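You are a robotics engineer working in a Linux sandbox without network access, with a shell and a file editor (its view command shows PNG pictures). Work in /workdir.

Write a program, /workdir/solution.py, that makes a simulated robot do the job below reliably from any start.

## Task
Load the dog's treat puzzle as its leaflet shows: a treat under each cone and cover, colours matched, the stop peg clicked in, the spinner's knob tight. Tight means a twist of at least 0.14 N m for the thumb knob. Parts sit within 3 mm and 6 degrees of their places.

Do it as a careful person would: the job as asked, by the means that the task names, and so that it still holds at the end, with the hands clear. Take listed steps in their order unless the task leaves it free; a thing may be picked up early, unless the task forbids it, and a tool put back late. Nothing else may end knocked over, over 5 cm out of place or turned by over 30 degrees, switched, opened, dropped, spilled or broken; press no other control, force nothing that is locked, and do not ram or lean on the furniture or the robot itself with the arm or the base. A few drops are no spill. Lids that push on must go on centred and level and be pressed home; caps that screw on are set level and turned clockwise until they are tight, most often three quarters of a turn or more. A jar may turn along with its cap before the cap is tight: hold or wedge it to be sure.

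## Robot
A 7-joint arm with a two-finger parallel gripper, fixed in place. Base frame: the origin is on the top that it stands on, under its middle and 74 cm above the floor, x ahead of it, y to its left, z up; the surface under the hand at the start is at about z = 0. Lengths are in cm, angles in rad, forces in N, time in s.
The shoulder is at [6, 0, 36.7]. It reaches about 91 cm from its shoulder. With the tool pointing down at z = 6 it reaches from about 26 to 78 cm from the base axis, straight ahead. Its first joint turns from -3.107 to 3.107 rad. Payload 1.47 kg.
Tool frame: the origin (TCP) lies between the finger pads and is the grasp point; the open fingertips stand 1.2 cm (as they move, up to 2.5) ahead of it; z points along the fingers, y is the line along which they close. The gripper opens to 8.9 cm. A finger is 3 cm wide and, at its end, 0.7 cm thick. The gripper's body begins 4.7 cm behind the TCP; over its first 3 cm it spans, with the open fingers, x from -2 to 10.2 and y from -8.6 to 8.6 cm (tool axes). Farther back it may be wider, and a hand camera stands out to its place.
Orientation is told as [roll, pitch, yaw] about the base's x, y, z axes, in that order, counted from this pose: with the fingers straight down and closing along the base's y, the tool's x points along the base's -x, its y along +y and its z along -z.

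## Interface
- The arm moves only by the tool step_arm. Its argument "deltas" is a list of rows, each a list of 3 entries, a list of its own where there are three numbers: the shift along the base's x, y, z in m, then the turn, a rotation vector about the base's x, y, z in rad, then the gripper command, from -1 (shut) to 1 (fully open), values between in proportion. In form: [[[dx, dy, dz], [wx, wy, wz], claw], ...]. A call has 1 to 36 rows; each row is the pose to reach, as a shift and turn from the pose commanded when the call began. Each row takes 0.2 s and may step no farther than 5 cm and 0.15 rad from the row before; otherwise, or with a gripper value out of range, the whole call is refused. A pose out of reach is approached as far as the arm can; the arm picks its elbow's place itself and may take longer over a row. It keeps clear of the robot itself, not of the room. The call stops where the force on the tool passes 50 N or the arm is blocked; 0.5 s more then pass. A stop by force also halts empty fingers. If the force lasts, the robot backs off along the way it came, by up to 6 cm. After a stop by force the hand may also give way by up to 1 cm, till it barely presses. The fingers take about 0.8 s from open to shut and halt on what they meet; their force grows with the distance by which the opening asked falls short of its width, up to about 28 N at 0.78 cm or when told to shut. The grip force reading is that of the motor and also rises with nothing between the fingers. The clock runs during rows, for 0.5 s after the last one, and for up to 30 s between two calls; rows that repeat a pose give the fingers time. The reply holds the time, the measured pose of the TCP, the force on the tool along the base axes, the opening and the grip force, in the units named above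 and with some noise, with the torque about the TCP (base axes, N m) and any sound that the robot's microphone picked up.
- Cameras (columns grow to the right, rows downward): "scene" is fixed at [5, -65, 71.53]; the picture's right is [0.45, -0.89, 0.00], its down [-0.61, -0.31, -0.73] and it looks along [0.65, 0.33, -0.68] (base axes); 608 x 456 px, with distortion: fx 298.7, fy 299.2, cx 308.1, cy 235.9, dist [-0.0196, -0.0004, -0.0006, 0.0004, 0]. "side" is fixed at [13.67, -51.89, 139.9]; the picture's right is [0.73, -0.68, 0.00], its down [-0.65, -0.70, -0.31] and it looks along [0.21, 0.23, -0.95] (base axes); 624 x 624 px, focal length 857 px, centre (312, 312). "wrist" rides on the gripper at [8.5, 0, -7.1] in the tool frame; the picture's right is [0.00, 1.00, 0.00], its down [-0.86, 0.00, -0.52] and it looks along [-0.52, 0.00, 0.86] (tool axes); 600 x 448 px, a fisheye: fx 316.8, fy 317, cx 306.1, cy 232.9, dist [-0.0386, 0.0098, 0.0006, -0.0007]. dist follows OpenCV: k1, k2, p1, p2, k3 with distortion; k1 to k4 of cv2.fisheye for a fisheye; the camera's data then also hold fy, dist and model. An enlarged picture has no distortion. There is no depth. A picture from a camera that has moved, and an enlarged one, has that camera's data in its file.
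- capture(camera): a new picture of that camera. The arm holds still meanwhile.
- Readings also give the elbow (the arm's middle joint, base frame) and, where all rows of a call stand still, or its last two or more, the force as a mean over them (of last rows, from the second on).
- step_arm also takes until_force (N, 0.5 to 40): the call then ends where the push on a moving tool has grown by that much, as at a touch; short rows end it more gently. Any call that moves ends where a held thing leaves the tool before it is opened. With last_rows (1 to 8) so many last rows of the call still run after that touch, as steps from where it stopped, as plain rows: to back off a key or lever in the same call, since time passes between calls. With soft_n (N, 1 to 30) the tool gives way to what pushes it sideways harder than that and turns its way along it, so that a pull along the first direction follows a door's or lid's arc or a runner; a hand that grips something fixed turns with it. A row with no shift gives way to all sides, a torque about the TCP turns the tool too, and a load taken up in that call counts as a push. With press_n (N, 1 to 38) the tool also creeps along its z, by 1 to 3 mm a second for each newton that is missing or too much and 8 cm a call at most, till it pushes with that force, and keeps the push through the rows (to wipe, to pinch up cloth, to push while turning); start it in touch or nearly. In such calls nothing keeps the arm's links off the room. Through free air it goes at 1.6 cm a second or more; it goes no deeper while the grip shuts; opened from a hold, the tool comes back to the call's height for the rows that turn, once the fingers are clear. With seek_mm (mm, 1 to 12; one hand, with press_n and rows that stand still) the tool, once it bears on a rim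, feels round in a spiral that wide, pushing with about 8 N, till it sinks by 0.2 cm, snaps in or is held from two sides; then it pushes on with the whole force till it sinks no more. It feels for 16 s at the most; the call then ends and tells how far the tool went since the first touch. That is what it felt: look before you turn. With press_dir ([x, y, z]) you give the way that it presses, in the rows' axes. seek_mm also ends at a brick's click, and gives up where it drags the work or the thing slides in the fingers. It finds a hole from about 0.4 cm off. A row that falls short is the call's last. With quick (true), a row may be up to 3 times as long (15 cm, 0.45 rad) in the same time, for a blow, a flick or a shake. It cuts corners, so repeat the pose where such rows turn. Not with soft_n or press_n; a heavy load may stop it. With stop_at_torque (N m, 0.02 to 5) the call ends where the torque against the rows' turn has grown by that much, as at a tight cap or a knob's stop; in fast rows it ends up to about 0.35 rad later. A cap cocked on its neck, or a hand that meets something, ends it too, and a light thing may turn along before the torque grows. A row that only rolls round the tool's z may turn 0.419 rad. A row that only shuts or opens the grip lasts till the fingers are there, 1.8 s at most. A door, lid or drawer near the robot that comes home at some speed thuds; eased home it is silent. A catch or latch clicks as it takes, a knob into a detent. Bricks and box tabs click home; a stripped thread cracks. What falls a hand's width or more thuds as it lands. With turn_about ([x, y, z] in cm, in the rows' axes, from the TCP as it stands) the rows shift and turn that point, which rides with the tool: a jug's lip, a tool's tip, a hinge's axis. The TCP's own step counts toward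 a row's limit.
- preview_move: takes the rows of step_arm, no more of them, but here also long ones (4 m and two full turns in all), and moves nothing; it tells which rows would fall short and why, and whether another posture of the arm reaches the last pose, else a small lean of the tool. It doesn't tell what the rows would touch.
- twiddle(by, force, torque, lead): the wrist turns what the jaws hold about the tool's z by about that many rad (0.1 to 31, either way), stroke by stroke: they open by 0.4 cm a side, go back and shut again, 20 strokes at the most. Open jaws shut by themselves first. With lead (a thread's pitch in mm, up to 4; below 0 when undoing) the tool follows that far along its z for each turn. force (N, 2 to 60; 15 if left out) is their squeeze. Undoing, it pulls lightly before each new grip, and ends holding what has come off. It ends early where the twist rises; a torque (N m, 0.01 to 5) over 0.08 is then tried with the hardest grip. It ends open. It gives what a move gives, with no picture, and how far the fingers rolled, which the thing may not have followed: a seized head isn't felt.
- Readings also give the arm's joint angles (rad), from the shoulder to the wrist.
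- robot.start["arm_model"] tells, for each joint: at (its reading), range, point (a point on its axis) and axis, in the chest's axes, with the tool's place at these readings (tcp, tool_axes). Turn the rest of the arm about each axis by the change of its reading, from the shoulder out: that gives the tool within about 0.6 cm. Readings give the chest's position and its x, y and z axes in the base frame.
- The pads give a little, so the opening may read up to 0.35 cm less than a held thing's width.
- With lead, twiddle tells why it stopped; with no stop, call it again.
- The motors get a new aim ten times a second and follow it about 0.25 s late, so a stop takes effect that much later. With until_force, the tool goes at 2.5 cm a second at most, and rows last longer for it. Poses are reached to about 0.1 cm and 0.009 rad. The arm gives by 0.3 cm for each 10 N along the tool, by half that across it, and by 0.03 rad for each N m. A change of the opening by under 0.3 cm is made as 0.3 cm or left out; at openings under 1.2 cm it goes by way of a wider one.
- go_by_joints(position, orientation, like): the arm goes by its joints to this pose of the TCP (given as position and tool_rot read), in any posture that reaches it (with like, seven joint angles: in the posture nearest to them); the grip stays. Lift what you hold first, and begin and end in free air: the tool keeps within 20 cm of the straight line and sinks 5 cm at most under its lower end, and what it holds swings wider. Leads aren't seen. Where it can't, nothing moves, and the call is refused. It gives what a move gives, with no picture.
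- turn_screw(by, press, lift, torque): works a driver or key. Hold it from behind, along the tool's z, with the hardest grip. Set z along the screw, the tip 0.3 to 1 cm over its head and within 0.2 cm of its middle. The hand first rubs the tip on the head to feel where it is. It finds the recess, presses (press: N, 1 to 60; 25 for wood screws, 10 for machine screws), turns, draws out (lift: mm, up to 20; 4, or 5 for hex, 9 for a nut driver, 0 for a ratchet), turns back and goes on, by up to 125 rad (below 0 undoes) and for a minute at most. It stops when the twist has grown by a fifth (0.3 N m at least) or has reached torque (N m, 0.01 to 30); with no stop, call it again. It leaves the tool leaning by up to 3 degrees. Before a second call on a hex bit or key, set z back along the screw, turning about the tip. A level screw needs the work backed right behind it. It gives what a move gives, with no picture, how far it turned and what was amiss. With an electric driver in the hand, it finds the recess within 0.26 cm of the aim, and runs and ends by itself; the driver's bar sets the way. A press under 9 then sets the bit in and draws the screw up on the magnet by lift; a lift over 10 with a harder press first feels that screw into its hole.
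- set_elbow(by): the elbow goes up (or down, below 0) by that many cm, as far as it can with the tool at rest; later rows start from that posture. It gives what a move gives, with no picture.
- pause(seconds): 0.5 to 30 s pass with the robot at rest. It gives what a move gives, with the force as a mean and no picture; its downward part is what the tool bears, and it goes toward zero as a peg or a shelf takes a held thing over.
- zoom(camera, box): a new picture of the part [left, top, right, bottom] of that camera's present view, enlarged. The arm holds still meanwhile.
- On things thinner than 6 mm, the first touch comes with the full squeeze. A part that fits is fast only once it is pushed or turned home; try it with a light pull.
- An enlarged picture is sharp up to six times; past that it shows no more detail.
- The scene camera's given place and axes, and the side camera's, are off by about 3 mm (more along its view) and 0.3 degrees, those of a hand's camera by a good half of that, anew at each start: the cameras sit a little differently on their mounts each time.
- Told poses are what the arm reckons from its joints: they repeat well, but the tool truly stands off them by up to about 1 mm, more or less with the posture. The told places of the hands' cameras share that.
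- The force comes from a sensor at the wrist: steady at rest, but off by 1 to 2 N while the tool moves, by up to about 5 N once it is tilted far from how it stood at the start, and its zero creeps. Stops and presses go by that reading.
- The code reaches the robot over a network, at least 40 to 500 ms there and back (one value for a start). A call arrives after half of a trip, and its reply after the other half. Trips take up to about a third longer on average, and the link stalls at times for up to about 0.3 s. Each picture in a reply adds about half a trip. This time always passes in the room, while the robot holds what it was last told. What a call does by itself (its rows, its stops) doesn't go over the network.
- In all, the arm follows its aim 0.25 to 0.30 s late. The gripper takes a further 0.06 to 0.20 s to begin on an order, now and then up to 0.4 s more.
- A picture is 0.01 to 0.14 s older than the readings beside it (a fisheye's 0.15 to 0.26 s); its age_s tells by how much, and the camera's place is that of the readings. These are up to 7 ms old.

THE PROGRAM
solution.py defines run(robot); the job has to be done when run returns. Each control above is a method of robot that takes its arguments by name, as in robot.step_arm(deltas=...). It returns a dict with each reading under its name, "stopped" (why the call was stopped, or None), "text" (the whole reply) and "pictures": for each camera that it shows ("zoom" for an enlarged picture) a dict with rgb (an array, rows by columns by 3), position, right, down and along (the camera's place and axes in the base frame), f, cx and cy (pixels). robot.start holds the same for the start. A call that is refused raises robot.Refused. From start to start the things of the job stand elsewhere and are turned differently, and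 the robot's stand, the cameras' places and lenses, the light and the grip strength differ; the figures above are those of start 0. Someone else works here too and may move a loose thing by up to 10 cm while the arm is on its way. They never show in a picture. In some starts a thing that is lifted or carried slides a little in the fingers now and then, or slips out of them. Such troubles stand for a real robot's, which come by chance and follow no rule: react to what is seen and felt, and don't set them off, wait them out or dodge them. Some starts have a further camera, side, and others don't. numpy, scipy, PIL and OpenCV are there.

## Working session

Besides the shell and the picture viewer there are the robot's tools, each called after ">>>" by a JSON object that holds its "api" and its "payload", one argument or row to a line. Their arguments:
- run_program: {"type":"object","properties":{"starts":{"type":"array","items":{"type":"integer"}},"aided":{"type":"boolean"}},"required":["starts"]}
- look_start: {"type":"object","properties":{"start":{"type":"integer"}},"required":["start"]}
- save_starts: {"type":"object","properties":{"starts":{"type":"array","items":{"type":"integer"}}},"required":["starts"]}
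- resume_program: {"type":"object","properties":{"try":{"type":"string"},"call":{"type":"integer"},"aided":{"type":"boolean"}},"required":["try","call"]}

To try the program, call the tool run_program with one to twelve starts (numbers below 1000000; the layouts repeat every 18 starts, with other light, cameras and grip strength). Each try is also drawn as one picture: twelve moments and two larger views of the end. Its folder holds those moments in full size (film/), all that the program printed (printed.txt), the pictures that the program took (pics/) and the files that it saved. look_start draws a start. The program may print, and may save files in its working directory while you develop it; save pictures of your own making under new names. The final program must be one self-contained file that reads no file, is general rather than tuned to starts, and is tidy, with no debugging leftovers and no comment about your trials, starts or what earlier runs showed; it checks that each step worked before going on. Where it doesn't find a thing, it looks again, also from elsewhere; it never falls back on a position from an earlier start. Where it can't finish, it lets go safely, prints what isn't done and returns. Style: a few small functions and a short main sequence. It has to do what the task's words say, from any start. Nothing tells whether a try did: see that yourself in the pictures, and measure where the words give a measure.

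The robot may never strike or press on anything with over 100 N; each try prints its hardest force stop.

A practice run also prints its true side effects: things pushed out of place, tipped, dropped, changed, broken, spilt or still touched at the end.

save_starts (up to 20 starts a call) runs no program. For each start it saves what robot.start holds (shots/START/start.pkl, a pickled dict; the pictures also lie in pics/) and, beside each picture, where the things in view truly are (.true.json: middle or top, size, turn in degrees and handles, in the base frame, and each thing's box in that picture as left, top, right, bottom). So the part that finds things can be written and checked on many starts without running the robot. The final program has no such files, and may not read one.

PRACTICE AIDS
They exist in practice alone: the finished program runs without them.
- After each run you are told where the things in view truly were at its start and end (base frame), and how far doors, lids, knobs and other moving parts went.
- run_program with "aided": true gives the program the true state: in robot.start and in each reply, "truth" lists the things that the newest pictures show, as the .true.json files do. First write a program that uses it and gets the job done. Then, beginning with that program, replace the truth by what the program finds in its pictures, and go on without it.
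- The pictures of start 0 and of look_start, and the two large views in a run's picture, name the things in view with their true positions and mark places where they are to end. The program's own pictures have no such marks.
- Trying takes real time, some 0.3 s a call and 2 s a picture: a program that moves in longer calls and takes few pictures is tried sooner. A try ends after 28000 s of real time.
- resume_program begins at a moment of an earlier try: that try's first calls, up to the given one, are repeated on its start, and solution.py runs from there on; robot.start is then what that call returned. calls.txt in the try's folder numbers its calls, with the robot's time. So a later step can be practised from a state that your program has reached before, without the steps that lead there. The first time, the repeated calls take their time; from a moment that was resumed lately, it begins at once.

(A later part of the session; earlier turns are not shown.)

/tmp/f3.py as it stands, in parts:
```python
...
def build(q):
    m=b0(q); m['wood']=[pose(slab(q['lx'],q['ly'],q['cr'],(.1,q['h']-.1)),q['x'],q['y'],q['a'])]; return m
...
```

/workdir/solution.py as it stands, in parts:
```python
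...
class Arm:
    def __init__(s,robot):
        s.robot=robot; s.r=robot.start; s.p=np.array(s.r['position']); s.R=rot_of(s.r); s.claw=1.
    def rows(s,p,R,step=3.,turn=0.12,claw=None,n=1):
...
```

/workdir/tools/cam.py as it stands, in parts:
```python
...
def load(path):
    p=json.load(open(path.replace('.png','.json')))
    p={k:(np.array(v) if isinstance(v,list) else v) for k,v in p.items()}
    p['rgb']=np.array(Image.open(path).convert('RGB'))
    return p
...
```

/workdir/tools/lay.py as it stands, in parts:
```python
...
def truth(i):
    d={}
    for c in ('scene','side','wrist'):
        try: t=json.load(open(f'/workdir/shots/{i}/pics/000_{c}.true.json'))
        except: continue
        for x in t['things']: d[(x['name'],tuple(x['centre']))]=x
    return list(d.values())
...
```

View /tmp/a.png

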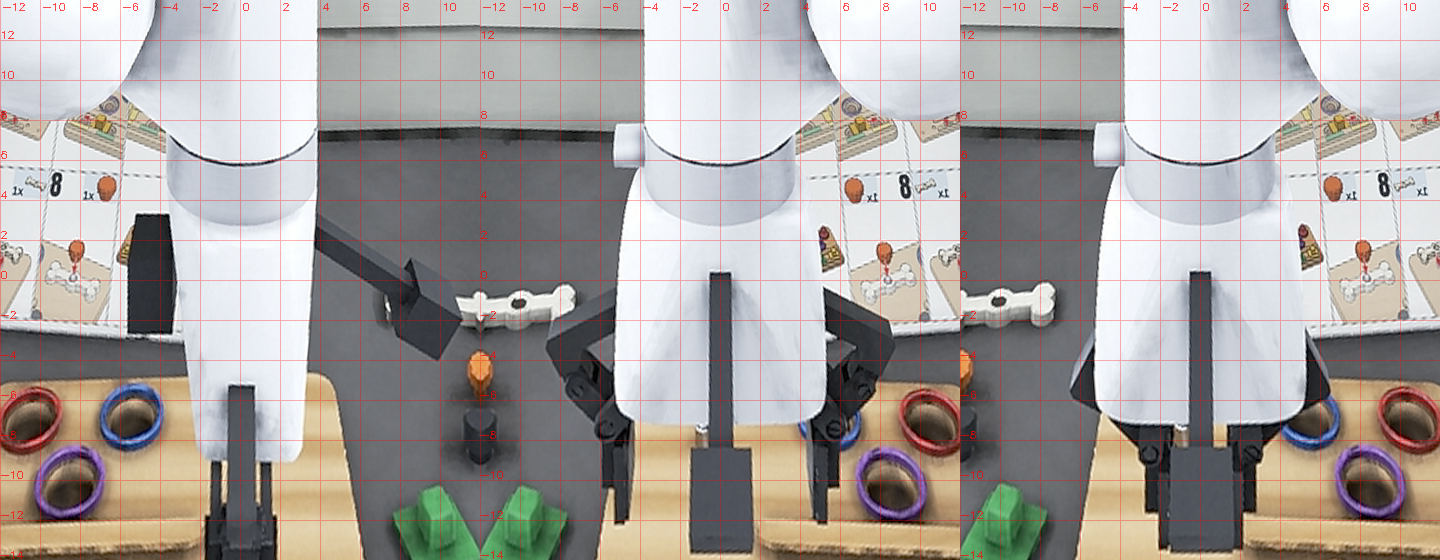

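```bash
cd /workdir; mkdir -p src
cat > src/1_shapes.py <<'EOF'
"""Load the dog's treat puzzle in the leaflet's order: treats, covers, stop peg, cones, spinner, knob.

Lengths are in cm and angles in rad. A pose is a 4 x 4 matrix; a part's origin is the middle of its foot.
Things are found by fitting their outlines to the edges in the hand camera's pictures.
"""
from dataclasses import dataclass, field

import cv2
import numpy as np
from scipy.ndimage import gaussian_filter1d
from scipy.optimize import least_squares
from scipy.spatial.transform import Rotation


class Trouble(Exception):
    """A step did not work."""


# ---------------------------------------------------------------- poses

def frame(x=0.0, y=0.0, z=0.0, yaw=0.0, pitch=0.0, roll=0.0):
    pose = np.eye(4)
    pose[:3, :3] = Rotation.from_euler("xyz", [roll, pitch, yaw]).as_matrix()
    pose[:3, 3] = x, y, z
    return pose


def twist(delta):
    """The pose given by a shift and a rotation vector."""
    pose = np.eye(4)
    pose[:3, :3] = cv2.Rodrigues(np.array(delta[3:], float))[0]
    pose[:3, 3] = delta[:3]
    return pose


def apply(pose, points):
    return np.asarray(points) @ np.swapaxes(pose[..., :3, :3], -1, -2) + pose[..., None, :3, 3]


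def shifted(pose, shift):
    return twist([*shift, 0, 0, 0]) @ pose


def raised(pose, height):
    return shifted(pose, (0, 0, height))


def apart(a, b):
    """The level distance between two poses."""
    return np.linalg.norm(a[:2, 3] - b[:2, 3])


def yaw_of(pose):
    return np.arctan2(pose[1, 0], pose[0, 0])


def tilt_of(pose):
    return np.arccos(np.clip(pose[2, 2], -1, 1))


def wrap(angle, period=2 * np.pi):
    return (angle + period / 2) % period - period / 2


def unit(vectors):
    return vectors / np.linalg.norm(vectors, axis=-1, keepdims=True)


inv = np.linalg.inv


# ---------------------------------------------------------------- shapes

class Solid:
    """A convex body: a rectangle of half sizes `core` at `at`, padded by a radius at each (radius, height)."""

    def __init__(self, profile, at=(0, 0), core=(0, 0)):
        self.at, self.core = np.array(at, float), np.array(core, float)
        self.radius = max(radius for radius, _ in profile)
        self.low, self.high = profile[0][1], profile[-1][1]
        angles = (np.arange(32) + 0.5) * np.pi / 16
        rim = np.column_stack([np.cos(angles), np.sin(angles)])
        self.points = np.unique(np.vstack([
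            np.column_stack([self.at + np.sign(rim) * self.core + radius * rim, np.full(len(rim), height)])
            for radius, height in profile]), axis=0)

    def distance(self, points):
        level = np.linalg.norm(np.maximum(abs(points[..., :2] - self.at) - self.core, 0), axis=-1) - self.radius
        upright = np.maximum(self.low - points[..., 2], points[..., 2] - self.high)
        return np.hypot(np.maximum(level, 0), np.maximum(upright, 0)) + np.minimum(np.maximum(level, upright), 0)


def block(half, low, high, at=(0, 0), corner=0.0):
    return Solid([(corner, low), (corner, high)], at, np.subtract(half, corner))


@dataclass(eq=False)
class Kind:
    name: str
    colour: str
    solids: list
    width: float  # between the pads
    grip_height: float  # of the fingertips over the part's foot
    twists: tuple = (0.0,)  # the hand's headings on the part that give a sound grip
    symmetry: int = 24  # the number of turns that leave the part the same
    points: np.ndarray = field(init=False)

    def __post_init__(self):
        self.points = np.vstack([solid.points for solid in self.solids])
        self.height = self.points[:, 2].max()
        self.model = {self.colour: self.solids}
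        self.turns = [frame(yaw=2 * np.pi * k / self.symmetry) for k in range(self.symmetry)]


@dataclass(eq=False)
class Thing:
    kind: Kind
    pose: np.ndarray


def cover(colour):
    solids = [block((2.72, 2.52), 0, 0.6, corner=0.45), block((1.08, 1.08), 0.6, 3.35, corner=0.15)]
    return Kind(f"{colour} cover", colour, solids, 2.2, 1.9, (0.0, np.pi / 2), 2)


def cone(colour):
    solids = [Solid([(2.3, 0), (2.3, 1.05), (1.1, 2.2)]), Solid([(1.1, 2.2), (1.1, 3.6)]),
              Solid([(1.1, 3.6), (1.42, 4.0), (1.42, 4.55), (0.9, 5.2)])]
    return Kind(f"{colour} cone", colour, solids, 2.8, 3.2)


TREAT = Kind("treat", "brown", [Solid([(1.24, 0), (1.24, 1.4), (1.05, 1.6)])], 2.5, 0.65)
COVERS = [cover("yellow"), cover("green")]
PEG = Kind("stop peg", "black", [Solid([(1.0, 0), (1.0, 1.2)]), Solid([(1.35, 1.2), (1.35, 2.9), (1.05, 3.2)])],
           2.7, 1.7)
CONES = [cone("purple"), cone("blue"), cone("red")]
BONE = Kind("spinner", "white",
            [block((4.6, 0.92), 0, 1.6), Solid([(1.52, 0), (1.52, 1.6)])]
            + [Solid([(1.15, 0), (1.15, 1.45), (1.0, 1.6)], (x, y)) for x in (-4.6, 4.6) for y in (-0.95, 0.95)],
            3.0, 0.6, (0.0, 0.2, -0.2), 2)
KNOB = Kind("thumb knob", "orange", [Solid([(1.1, 0), (1.1, 1.2)]), Solid([(1.58, 1.2), (1.58, 2.6), (1.4, 2.8)])],
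            3.2, 1.4)
KINDS = [TREAT, *COVERS, PEG, *CONES, BONE, KNOB]

# The board, in its own frame: x runs along the covers' channel towards its mouth, the rings lie at +y.
BOARD_TOP = 2.8
CHANNEL_Y = -6.2
RINGS = {"purple": (-7.0, 1.2), "blue": (-2.5, 6.8), "red": (-11.5, 6.8)}
SLOTS = {"yellow": (-11.5, CHANNEL_Y), "green": (-3.5, CHANNEL_Y)}
MOUTH = (7.3, CHANNEL_Y)
PEG_HOLE = (5.2, CHANNEL_Y)
POST, POST_TOP = (8.5, 4.5), 5.6
SLAB = block((16.05, 11.05), 0.1, BOARD_TOP - 0.05, corner=2.2)
RAILS = [block((9.4, 0.85), BOARD_TOP, 4.1, (-5.6, CHANNEL_Y + side)) for side in (-2.75, 2.75)]
RAILS.append(block((0.4, 3.6), BOARD_TOP, 4.1, (-14.7, CHANNEL_Y)))
RING_SOLIDS = {colour: [Solid([(2.75, BOARD_TOP), (2.75, 3.45), (2.65, 3.56)], at)] for colour, at in RINGS.items()}
PATCHES = {colour: [block((2.7, 0.6), 4.11, 4.11, (x, -9.05))] for colour, (x, _) in SLOTS.items()}
BOARD_MODEL = {"wood": [SLAB], **RING_SOLIDS, **PATCHES}
BOARD_SOLIDS = [SLAB, *RAILS, *sum(RING_SOLIDS.values(), []), Solid([(0.7, BOARD_TOP), (0.7, POST_TOP)], POST)]

# The leaflet leans back on its easel, from its foot at -y to its head.
LEAFLET_HALF, LEAFLET_FOOT, LEAFLET_HEAD = 21.0, np.array([-9.65, 0.0]), np.array([5.3, 26.5])
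LEAFLET_FACE = np.array([[x, *edge] for x in (-LEAFLET_HALF, LEAFLET_HALF) for edge in (LEAFLET_FOOT, LEAFLET_HEAD)])
EASEL = np.vstack([LEAFLET_FACE, [[-LEAFLET_HALF, 9.65, 0], [LEAFLET_HALF, 9.65, 0]]])

# The robot.
SHOULDER = np.array([6.0, 0.0, 36.7])
STAND = [block((13.8, 17.2), 7.5, 10.0, (0.2, 4.0)), Solid([(12.0, 0), (12.0, 8.0)]),
         Solid([(6.5, 10), (6.5, 42)], SHOULDER[:2])]
FULL_GAP = 8.9


def tip_reach(gap):
    """How far the fingertips stand ahead of the TCP."""
    return np.interp(gap, [0, 1.8, 2.7, 3.6, 4.5, 6.7, 8.9], [2.4, 2.5, 2.49, 2.44, 2.33, 1.91, 1.22])


def finger_boxes(gap):
    """The fingers and their links as boxes (x, y and z range) in the tool frame."""
    tip, inner = tip_reach(gap), gap / 2
    boxes = [((-1.5, 1.5), (inner, inner + 0.7), (tip - 1.6, tip)),
             ((-1.5, 1.5), (inner, inner + 1.1), (tip - 3.6, tip - 1.6)),
             ((-1.5, 1.5), (inner + 0.3, inner + 2.4), (tip - 5.6, tip - 3.2)),
             ((-1.3, 1.3), (inner + 0.6, 5.8 + gap / 3), (tip - 9.0, tip - 5.0))]
    return boxes + [(x, (-y[1], -y[0]), z) for x, y, z in boxes]


PALM_BOXES = [((-2.7, 2.7), (-5.3, 5.3), (-9.0, -4.7)), ((-3.7, 3.7), (-5.3, 5.3), (-19.0, -9.0)),
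              ((-5.7, -3.0), (-2.5, 2.5), (-13.0, -8.3))]
CAMERA_BOX = ((6.8, 10.8), (-1.6, 1.6), (-10.5, -6.0))
CAMERA = twist([8.5, 0, -7.1, 0, 0, 0]) @ frame(pitch=-0.5435) @ frame(yaw=np.pi / 2)


def box_points(box, spacing):
    """Points on a box's faces."""
    axes = [np.linspace(low, high, int(np.ceil((high - low) / spacing)) + 1) for low, high in box]
    points = np.stack(np.meshgrid(*axes), -1).reshape(-1, 3)
    return points[((points == points.min(0)) | (points == points.max(0))).any(1)]
EOF
cat > src/2_vision.py <<'EOF'


# ---------------------------------------------------------------- pictures

HUES = {"red": (0, 2.5), "brown": (16, 1.6), "orange": (26, 1.6), "wood": (38, 1.0), "yellow": (54, 2.6),
        "green": (131, 1.0), "blue": (220, 1.8), "purple": (266, 1.8)}  # hue in degrees, and how narrow it is


class View:
    """A picture with its camera. `hidden` marks the pixels that say nothing about what is sought."""

    def __init__(self, picture):
        self.picture = picture
        self.told = np.eye(4)
        self.told[:3] = np.column_stack([picture[key] for key in ("right", "down", "along", "position")])
        self.pose = self.told
        self.focal = np.array([picture["f"], picture.get("fy", picture["f"])])
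        self.middle = np.array([picture["cx"], picture["cy"]]) - 0.5
        self.rgb = balanced(picture["rgb"])
        self.hidden = np.zeros(self.rgb.shape[:2], bool)
        self.scores = {}
        if picture.get("model") == "fisheye":
            rows, columns = np.indices(self.hidden.shape)
            self.hidden = np.hypot(columns - self.middle[0], rows - self.middle[1]) > picture["f"]

    def stretch(self, angle):
        """The lens's image radius, in focal lengths, at this angle from its axis."""
        model, k = self.picture.get("model"), self.picture.get("dist")
        if model == "fisheye":
            return angle * np.polyval([*k[::-1], 1], angle ** 2)
        radius = np.tan(np.minimum(angle, 1.2))
        return radius * np.polyval([k[4], k[1], k[0], 1], radius ** 2) if model == "radial" else radius

    def project(self, points, pose=None):
        pose = self.pose if pose is None else pose
        local = (points - pose[:3, 3]) @ pose[:3, :3]
        off_axis = np.hypot(local[..., :1], local[..., 1:2]) + 1e-9
        return self.middle + self.focal * local[..., :2] * self.stretch(np.arctan2(off_axis, local[..., 2:])) / off_axis

    def onto(self, pixels, height):
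        """The points of a level plane that these pixels show."""
        flat = (np.asarray(pixels, float) - self.middle) / self.focal
        radius = np.linalg.norm(flat, axis=-1, keepdims=True) + 1e-9
        angles = np.linspace(0, 1.2, 400)
        angle = np.interp(radius, self.stretch(angles), angles)
        rays = np.concatenate([flat / radius * np.sin(angle), np.cos(angle)], -1) @ self.pose[:3, :3].T
        return self.pose[:3, 3] + rays * (height - self.pose[2, 3]) / np.minimum(rays[..., 2:], -1e-3)

    def scale(self, point):
        """Pixels to the cm at this point."""
        return self.focal[0] / np.linalg.norm(point - self.pose[:3, 3])

    def lookup(self, image, pixels, outside):
        columns, rows = np.moveaxis(np.rint(pixels).astype(int), -1, 0)
        inside = (columns >= 0) & (columns < image.shape[1]) & (rows >= 0) & (rows < image.shape[0])
        return np.where(inside, image[rows * inside, columns * inside], outside)

    def sees(self, points):
        return ~self.lookup(self.hidden, self.project(points), True)

    def paint(self, bodies, margin=0.0):
        """The pixels covered by these convex bodies, each given as points."""
        mask = np.zeros(self.hidden.shape, np.uint8)
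        for points in bodies:
            if len(points) < 10:
                steps = np.linspace(0, 1, 12)[:, None, None, None]
                points = (points[:, None] * steps + points * (1 - steps)).reshape(-1, 3)
            points = points[unit(points - self.pose[:3, 3]) @ self.pose[:3, 2] > 0.3]
            if len(points) > 2:
                hull = cv2.convexHull(np.rint(self.project(points)).astype(np.int32))
                cv2.fillConvexPoly(mask, hull, 1)
                cv2.polylines(mask, [hull], True, 1, 1 + int(2 * margin * self.scale(points.mean(0))))
        return mask > 0

    def score(self, colour):
        if colour not in self.scores:
            self.scores[colour] = colour_score(self.rgb, colour).astype(np.float32)
        return self.scores[colour]


def balanced(rgb):
    """The picture, smoothed a little, with its greys made neutral and of a set brightness."""
    image = cv2.GaussianBlur(rgb.astype(np.float32), (0, 0), 0.7)
    pixels = image[::4, ::4].reshape(-1, 3)
    grey = pixels[(np.ptp(pixels, axis=1) < 0.28 * pixels.max(1)) & (pixels.max(1) > 30) & (pixels.max(1) < 235)]
    if len(grey) < 100:
        return image
    return image / np.median(grey / grey.mean(1, keepdims=True), axis=0).astype(np.float32)


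def colour_score(rgb, colour):
    """High where the picture has this colour; about 0 on the grey table."""
    hue, saturation, value = cv2.split(cv2.cvtColor(rgb, cv2.COLOR_RGB2HSV))
    if colour == "white":
        return np.log(rgb.min(2) + 20) * 0.6 - saturation
    if colour == "black":
        red, blue = np.log(rgb[..., 0] + 12), np.log(rgb[..., 2] + 12)
        return 1.5 * np.minimum(blue - red, 0.2) - red
    centre, narrow = HUES[colour]
    off = np.radians(hue - centre)
    score = np.maximum(saturation * value / (value + 12) * (np.cos(off) - narrow * abs(np.sin(off))), 0)
    return score


# ---------------------------------------------------------------- fitting outlines

def outline(view, bodies, pose, spacing):
    """Points on the outline of a union of convex bodies as the camera sees it, and the outline's directions there."""
    eye = apply(inv(pose), view.pose[:3, 3])[0]
    ahead = unit(np.vstack(bodies).mean(0) - eye)
    right = unit(np.cross(pose[:3, :3].T @ view.pose[:3, 1], ahead))
    axes = np.column_stack([right, np.cross(ahead, right), ahead])

    def flat(points):
        local = (points - eye) @ axes
        return (1000 * local[:, :2] / np.maximum(local[:, 2:], 0.5)).astype(np.float32)

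    rims = [points[cv2.convexHull(flat(points), returnPoints=False).ravel()] for points in bodies]
    places, directions = [], []
    for rim in rims:
        sides = np.roll(rim, -1, 0) - rim
        ends = np.concatenate([[0], np.cumsum(np.linalg.norm(sides, axis=1))])
        along = np.arange(spacing / 2, ends[-1], spacing)
        side = np.searchsorted(ends, along) - 1
        points = rim[side] + unit(sides[side]) * (along - ends[side])[:, None]
        free = np.ones(len(points), bool)
        for other in (flat(other) for other in rims if other is not rim):
            free &= [cv2.pointPolygonTest(other, pixel, True) < -1 for pixel in flat(points).tolist()]
        places.append(points[free])
        directions.append(unit(sides[side])[free])
    return np.vstack(places), np.vstack(directions)


def edges(view, colour, bodies, pose, reach):
    """Where the colour ends within `reach` of the outline: model points, their pixels, the normals, and how
    many of the outline's points were in view."""
    size = np.ptp(np.vstack(bodies), axis=0).max()
    points, directions = outline(view, bodies, pose, max(0.15, size / 45))
    world = apply(pose, points)
    pixels = view.project(world)
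    normals = unit(view.project(apply(pose, points + 0.01 * directions)) - pixels + 1e-9)[:, ::-1] * [1, -1]
    width = np.clip(reach * view.scale(world.mean(0)), 2.5, 60)
    clear = ~view.lookup(view.hidden, pixels[:, None] + normals[:, None] * np.array([[-3], [0], [3]]), True).any(1)
    points, pixels, normals = points[clear], pixels[clear], normals[clear]
    if not len(points):
        return points, pixels, normals, 0
    steps = np.arange(-width - 2, width + 2, 0.25)
    grid = (pixels[:, None] + normals[:, None] * steps[:, None]).astype(np.float32)
    profile = cv2.remap(view.score(colour), grid, None, cv2.INTER_LINEAR, borderMode=cv2.BORDER_REPLICATE)
    drop = -10 * gaussian_filter1d(profile, 4, axis=1, order=1, mode="nearest")
    drop[view.lookup(view.hidden, grid, True)] = 0
    best = (drop * np.exp(-0.5 * (steps / width) ** 2)).argmax(1)
    found = (drop[np.arange(len(best)), best] > 0.05) & (abs(steps[best]) < width)
    return points[found], (pixels + normals * steps[best, None])[found], normals[found], len(points)


class Match:
    """The edges that one view shows near a model's outlines."""

    def __init__(self, view, model, pose, reach):
        found = [edges(view, colour, [getattr(body, "points", body) for body in bodies], pose, reach)
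                 for colour, bodies in model.items()]
        self.view = view
        self.points, self.pixels, self.normals = (np.vstack([part[k] for part in found]) for k in range(3))
        self.in_view = sum(part[3] for part in found)
        self.scale = view.scale(pose[:3, 3])

    def errors(self, pose, camera=None):
        """Each edge's distance from the outline, in cm."""
        pixels = self.view.project(apply(pose, self.points), camera)
        return ((pixels - self.pixels) * self.normals).sum(1) / self.scale


@dataclass
class Fit:
    pose: np.ndarray
    hits: int  # the outline's points that lie on an edge
    share: float  # of those in view
    error: float


ON_TABLE = (3, 3, 0, 0, 0, 1)
ROUND_ON_TABLE = (3, 3, 0, 0, 0, 0)


def fit(views, model, pose, spread, reaches):
    """The pose near this one that puts the model's outlines on the views' edges. `spread` tells how far each of
    the three shifts and turns, in the model's frame, may be expected to go."""
    spread, delta = np.array(spread, float), np.zeros(6)
    for reach in reaches:
        matches = [Match(view, model, pose @ twist(delta * spread), reach) for view in views]
        noise = max(reach / 4, 0.4 / matches[0].scale)

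        def errors(values):
            moved = pose @ twist(values * spread)
            misfit = np.concatenate([match.errors(moved) for match in matches]) / noise
            return np.concatenate([np.sign(misfit) * np.sqrt(np.log1p(misfit ** 2)), values])

        delta = least_squares(errors, delta, method="lm", max_nfev=60).x
    pose = pose @ twist(delta * spread)
    misfit = abs(np.concatenate([match.errors(pose) for match in matches]))
    hits = misfit < max(0.12, 1.2 / matches[0].scale)
    in_view = max(sum(match.in_view for match in matches), 1)
    return Fit(pose, hits.sum(), hits.sum() / in_view, (np.minimum(misfit, 0.3).sum() + 0.3 * (in_view - len(hits))) / in_view)


def calibrate(views, board):
    """The hand camera's offset on its mount, from views of the board with different headings."""
    spread, values = np.array([0.2] * 3 + [0.004] * 3 + [1, 1, 0.1]), np.zeros(9)

    def unpack(values):
        scaled = values * spread
        return twist(scaled[:6]), board @ frame(scaled[6], scaled[7], 0, scaled[8])

    for reach in (0.6, 0.3, 0.15, 0.15):
        mount, pose = unpack(values)
        for view in views:
            view.pose = view.told @ mount
        matches = [Match(view, BOARD_MODEL, pose, reach) for view in views]

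        def errors(values):
            mount, pose = unpack(values)
            misfit = np.concatenate([match.errors(pose, match.view.told @ mount) for match in matches]) / (reach / 3)
            return np.concatenate([np.sign(misfit) * np.sqrt(np.log1p(misfit ** 2)), 3 * values])

        values = least_squares(errors, values, method="lm", max_nfev=100).x
    return unpack(values)


# ---------------------------------------------------------------- finding things

def best_poses(views, probes, places, yaws, count):
    """The level poses at which weighted probe points, (score of a view, points, weight), gather the most."""
    totals = np.zeros((len(yaws), len(places)))
    for view in views:
        for score, points, weight in probes:
            image = np.where(view.hidden, 0, score(view))
            for k, yaw in enumerate(yaws):
                pixels = view.project(apply(frame(yaw=yaw), points) + places[:, None])
                totals[k] += weight * view.lookup(image, pixels, 0).mean(1)
    order = np.unravel_index(np.argsort(-totals, axis=None)[:count], totals.shape)
    return [frame(*places[place], yaws[yaw]) for yaw, place in zip(*order)]


def level_grid(xs, ys, height=0.0):
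    return np.array([[x, y, height] for x in xs for y in ys])


def find_board(view):
    """The board's pose from one picture, or None."""
    def blurred(colour):
        return lambda view: cv2.GaussianBlur(np.minimum(view.score(colour), 0.3), (0, 0), 2)

    places = level_grid(np.arange(-40, 85, 1.5), np.arange(-80, 80, 1.5))
    places = places[view.lookup(view.score("wood"), view.project(places + [0, 0, BOARD_TOP]), 0) > 0.1]
    if not len(places):
        return None
    probes = [(blurred(colour), solids[0].points[::9], 1.0) for colour, solids in RING_SOLIDS.items()]
    probes += [(blurred(colour), level_grid((x - 1.5, x, x + 1.5), [-9.05], 4.1), 0.7) for colour, (x, _) in SLOTS.items()]
    probes += [(blurred("wood"), level_grid((2, 8, 14), (-9, 0, 9), BOARD_TOP), 1.0)]
    guesses = best_poses([view], probes, places, np.radians(np.arange(0, 360, 8)), 3)
    found = max((fit([view], BOARD_MODEL, guess, ON_TABLE, (2, 1.2, 0.6, 0.3)) for guess in guesses),
                key=lambda found: found.hits)
    return found.pose if found.hits > 90 and found.share > 0.4 else None


def find_leaflet(views, board):
    """The leaflet's pose: a white face that stands behind the board, with dark table along its foot."""
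    def paper(view):
        white = view.score("white")
        table = np.percentile(white[~view.hidden], 25)
        return cv2.blur(np.clip((white - table) / 0.2 - 2, -1, 1), (3, 3))

    def face(xs, ups):
        return np.array([[x, *(LEAFLET_FOOT + up * (LEAFLET_HEAD - LEAFLET_FOOT))] for x in xs for up in ups])

    across = np.linspace(-19.5, 19.5, 7)
    beside = np.vstack([level_grid(across, [-12.0]), level_grid((-24, 24), (-10, -7, -4))])
    probes = [(paper, face(across, (0.04, 0.3, 0.6, 0.95)), 1.0), (paper, face(across, [0.03]), 0.5), (paper, beside, -1.2)]
    places = apply(board, level_grid(np.arange(-36, 37, 2.0), np.arange(14, 52, 2.0)))
    guess = best_poses(views, probes, places, yaw_of(board) + np.radians(np.arange(-48, 49, 6)), 1)[0]
    return fit(views, {"white": [LEAFLET_FACE]}, guess, ON_TABLE, (2.5, 1.5, 0.8, 0.4))


def blobs(view, kind, covered):
    """The pixels of each patch that has the part's colour and isn't `covered`."""
    score = view.score(kind.colour)
    if kind.colour in HUES:
        mask = score > 0.17
    else:
        size = int(7 * view.scale(view.onto(view.middle, 0))) | 1
        filled = np.where(covered, np.median(score[~covered]), score).astype(np.float32)
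        ground = cv2.morphologyEx(filled, cv2.MORPH_OPEN, np.ones((size, size), np.uint8))
        mask = score - ground > (0.35 if kind is BONE else 0.42)
    mask = cv2.morphologyEx((mask & ~covered).astype(np.uint8), cv2.MORPH_OPEN, np.ones((3, 3), np.uint8))
    contours, _ = cv2.findContours(mask, cv2.RETR_EXTERNAL, cv2.CHAIN_APPROX_NONE)
    return [contour[:, 0] for contour in contours if len(contour) > 12]


def guesses(view, kind, contour, floor):
    """Upright poses of the part that might explain this patch."""
    points = view.onto(contour, floor + min(kind.height / 2, 1.0 if kind in COVERS else 9))
    (x, y), sides, angle = cv2.minAreaRect(points[:, :2].astype(np.float32))
    yaw = np.radians(angle) + (sides[1] > sides[0]) * np.pi / 2
    pose = frame(x, y, floor, yaw)
    if np.hypot(x - SHOULDER[0], y) > 100:
        return []
    expected = view.paint([apply(pose, solid.points) for solid in kind.solids]).sum()
    if not 0.35 * expected < cv2.contourArea(contour) < 2.5 * expected:
        return []
    return [pose @ frame(yaw=turn) for turn in ((0, np.pi / 2) if kind in COVERS else (0,))]


def fit_part(view, kind, pose, reaches=(0.9, 0.5, 0.25, 0.15)):
    return fit([view], kind.model, pose, ON_TABLE if kind.symmetry == 2 else ROUND_ON_TABLE, reaches)


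def has_colour(view, kind, pose):
    """Whether the picture has the part's colour inside its outline."""
    inside = view.paint([apply(pose, solid.points) for solid in kind.solids]) & ~view.hidden
    if inside.sum() < 10:
        return False
    if kind.colour in HUES:
        rivals = {colour: np.median(view.score(colour)[inside]) for colour in HUES if colour != "wood"}
        return rivals[kind.colour] >= max(0.15, *rivals.values())
    colour = np.median(view.rgb[inside], axis=0)
    return np.ptp(colour) < 0.35 * colour.max() + 4 and (kind is BONE or colour[2] > colour[0])


def detect(view, kind, covered, floor=0.0):
    """The fits of all upright parts of this kind that the view shows, the best first."""
    found = []
    for contour in blobs(view, kind, covered):
        fits = [fit_part(view, kind, pose) for pose in guesses(view, kind, contour, floor)]
        best = min(fits, key=lambda found: found.error, default=None)
        if best and best.share > 0.6 and best.hits > 20 and has_colour(view, kind, best.pose):
            found.append(best)
    return sorted(found, key=lambda found: found.error)


def hand_bodies(tool, gap):
    return [apply(tool, box_points(box, 1.0)) for box in finger_boxes(gap) + PALM_BOXES[:1]]
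EOF
cat > build.sh <<'EOF'
#!/bin/bash
cd /workdir; cat src/[1-9]_*.py > main.py; cp main.py solution.py
for f in "$@"; do cat src/$f.py >> solution.py; done
EOF
chmod +x build.sh; ./build.sh
cat > tools/t_vis.py <<'EOF'
import sys,pickle,time; sys.path[:0]=['/workdir','/workdir/tools']
from main import *; from lay import truth
from PIL import Image
np.set_printoptions(precision=2,suppress=True,linewidth=170)
def err(pose,t): return np.r_[pose[:2,3]-t['centre'][:2],np.degrees(wrap(yaw_of(pose)-np.radians(t['yaw'])))]
NAME={'treat':'liver treat','cover':'sliding cover','peg':'stop peg','cone':'wooden cone','spinner':'bone spinner','knob':'thumb knob'}
for i in map(int,sys.argv[1:]):
    s=pickle.load(open(f'/workdir/shots/{i}/start.pkl','rb')); T=truth(i); t0=time.time()
    sc=View(s['pictures']['scene']); w=View(s['pictures']['wrist'])
    tool=frame(*s['position'],*s['tool_rot'][::-1])@np.diag([-1.,1,-1,1]); w.hidden|=w.paint(hand_bodies(tool,8.9),.15)
    tb=[t for t in T if 'board' in t['name']][0]; tl=[t for t in T if 'leaflet' in t['name']]
    b=find_board(sc); bw=find_board(w); t1=time.time()
    B=frame(*tb['centre'][:2],0,np.radians(tb['yaw'])); l=find_leaflet([w,sc],B); t2=time.time()
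    cov=w.hidden|w.paint([apply(B,SLAB.points),apply(l.pose,EASEL)]+[apply(B,x.points) for x in BOARD_SOLIDS]+[x.points for x in STAND],.3)
    out=[]
    for k in KINDS:
        tt=[t for t in T if t['name']==NAME[k.name.split()[-1]]]
        for f in detect(w,k,cov):
            e=min((err(f.pose,t) for t in tt),key=lambda e:np.hypot(*e[:2])); d=np.hypot(*e[:2])
            out.append(f"{k.colour}:{d:.1f}"+(f"/{wrap(e[2],180):.0f}" if k.symmetry==2 else '')+(f'!!{f.share:.2f}' if d>1.2 else ''))
    print(i,'board',None if b is None else err(b,tb),None if bw is None else err(bw,tb),'leaf',err(l.pose,tl[0]) if tl else None,f'{l.share:.2f} t{t1-t0:.1f} {t2-t1:.1f} {time.time()-t2:.1f}\n    ',*out)
    im=w.picture['rgb'].copy(); im[cov]=im[cov]//2+np.array([60,0,60],np.uint8); Image.fromarray(im).save(f'/tmp/v_{i}.png')
EOF
export OMP_NUM_THREADS=1; python3 tools/t_vis.py $(seq 0 17)
```

```text
0 board [0.18 0.3  0.21] [ 0.12 -0.22  0.03] leaf [0.3  0.26 0.71] 0.51 t0.5 0.2 0.9
     brown:0.3 brown:0.4 brown:0.2 brown:0.3 brown:0.2 yellow:0.8/76 green:0.9/89 black:0.8 purple:0.3 blue:0.0 red:0.4 orange:26.5!!0.64
1 board [ 0.25 -0.94  0.12] [0.22 0.16 0.93] leaf None 0.58 t0.7 0.1 1.1
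     brown:0.5 brown:0.4 brown:0.5 brown:0.7 brown:0.5 yellow:0.1/90 green:0.0/-2 black:0.2 purple:0.7 blue:0.8 red:0.6 white:0.3/-0 orange:0.5
2 board [ 0.34 -0.15 -0.81] [ 0.21 -0.09 -0.58] leaf [ 0.48 -0.19 -0.67] 0.74 t0.5 0.1 0.7
     yellow:0.5/89 green:0.5/0 black:0.5 orange:0.6 orange:17.2!!0.71
3 board [-0.45 -0.27 -0.19] [ 0.31  0.02 -0.32] leaf [0.4  0.13 0.14] 0.64 t0.5 0.1 0.9
     brown:0.4 brown:0.4 yellow:0.4/1 green:0.5/-1 black:0.2 purple:0.4 blue:0.4 red:0.4 orange:0.4 orange:12.5!!0.73
4 board [-0.1  -0.57  0.92] [-0.11 -0.01  0.18] leaf [-0.09 -0.03 -0.71] 0.90 t0.5 0.1 1.1
     brown:0.1 brown:0.1 brown:0.1 brown:0.2 brown:0.2 green:0.1/-90 black:0.1 purple:0.0 blue:0.2 white:0.3/-1
5 board [-0.17  0.65 -0.25] [-0.22  0.24 -0.31] leaf [-0.15  0.61 -0.71] 0.60 t0.5 0.1 0.6
     brown:0.7 brown:0.5 brown:0.4 brown:0.6 brown:0.7 black:50.0!!0.66 purple:0.5 blue:0.5 red:0.2 white:0.2/-0
6 board [ 0.14  0.12 -0.06] [-0.04 -0.14 -0.4 ] leaf [0.05 0.2  0.15] 0.58 t0.5 0.1 1.2
     brown:0.2 brown:0.1 brown:0.3 brown:0.3 brown:0.3 yellow:0.8/-89 green:1.0/90 black:46.4!!0.74 purple:0.3 blue:0.2 red:0.1 orange:1.7!!1.00 orange:8.2!!0.69
7 board [ 0.81 -0.54 -0.56] [-0.02  0.11  0.21] leaf None 0.66 t0.6 0.2 1.3
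     brown:0.2 brown:0.2 brown:0.2 brown:0.2 brown:0.2 yellow:0.1/0 green:0.1/89 black:0.1 purple:0.2 blue:0.2 red:0.2 orange:0.2
8 board [ 0.36 -0.24 -0.06] [-0.1  -0.19  0.32] leaf [-0.02 -0.46 -0.09] 0.73 t0.7 0.1 1.2
     brown:0.3 brown:0.4 brown:0.2 brown:0.3 brown:0.5 yellow:0.3/7 green:0.3/1 purple:0.5 blue:0.4 red:0.3 orange:0.4 orange:24.7!!0.60
9 board [-0.16  0.49  0.41] [-0.38  0.05 -0.05] leaf [0.01 0.3  0.97] 0.52 t0.6 0.2 1.2
     brown:0.2 brown:0.2 brown:0.6 brown:0.6 yellow:0.2/0 green:0.2/0 black:0.2 purple:0.4 blue:0.4 red:0.5 white:65.1/-74!!0.63 orange:0.5
10 board [-0.06 -0.6   0.64] [-0.15  0.03  0.17] leaf [-0.08 -0.13  1.19] 0.36 t0.6 0.2 0.6
     brown:0.6 green:0.1/-2 red:0.2 orange:0.5
11 board [-0.14  0.66  1.38] [ 0.04 -0.02  0.08] leaf [ 0.02  0.08 -0.34] 0.47 t0.6 0.2 1.0
     brown:0.2 brown:0.1 brown:0.6 brown:0.1 brown:0.7 yellow:0.7/1 green:0.5/1 black:0.5 purple:0.2 blue:0.3 white:0.8/0 orange:0.5
12 board None [ 0.08 -0.06  0.27] leaf None 0.62 t0.5 0.2 1.1
     brown:0.1 brown:0.1 brown:0.1 brown:0.2 yellow:0.2/89 green:0.3/2 black:0.2 purple:0.2 blue:0.1 red:0.2 white:0.4/0
13 board [-0.02  0.06 -0.06] [-0.25  0.06  0.45] leaf [ 0.17 -0.23 -0.53] 0.70 t0.7 0.1 1.1
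     brown:0.3 brown:0.2 brown:0.3 brown:0.2 brown:0.3 yellow:0.0/90 black:0.1 purple:0.1 blue:0.3 red:0.2 white:0.2/0 orange:0.4 orange:9.5!!0.69
14 board [ 0.65 -0.49  0.94] [ 0.25 -0.08  0.04] leaf [ 0.25 -0.14 -0.94] 0.56 t0.6 0.2 0.8
     brown:0.3 brown:0.5 black:0.3 purple:0.2 blue:0.4 red:0.2 white:0.1/0 orange:0.3
15 board [ 0.2  -0.49 -0.52] [ 0.13 -0.2   0.12] leaf None 0.66 t0.6 0.2 0.7
     brown:0.2 brown:0.2 brown:0.2 brown:0.2 brown:0.2 green:0.2/-0 black:0.2 purple:0.3 blue:0.3 red:0.3 orange:0.3
16 board [0.32 0.16 0.44] None leaf [ 0.2   0.44 -1.01] 0.49 t0.6 0.2 0.5
     brown:0.4 black:0.4 purple:0.1 red:0.2 orange:0.2
17 board [0.09 0.19 0.28] [-0.02 -0.53  0.25] leaf None 0.96 t0.5 0.1 0.8
     brown:0.4 brown:0.3 brown:0.4 brown:0.5 brown:0.4 yellow:0.6/2 green:0.4/0 black:0.5 purple:0.5 blue:0.6 orange:0.7
```

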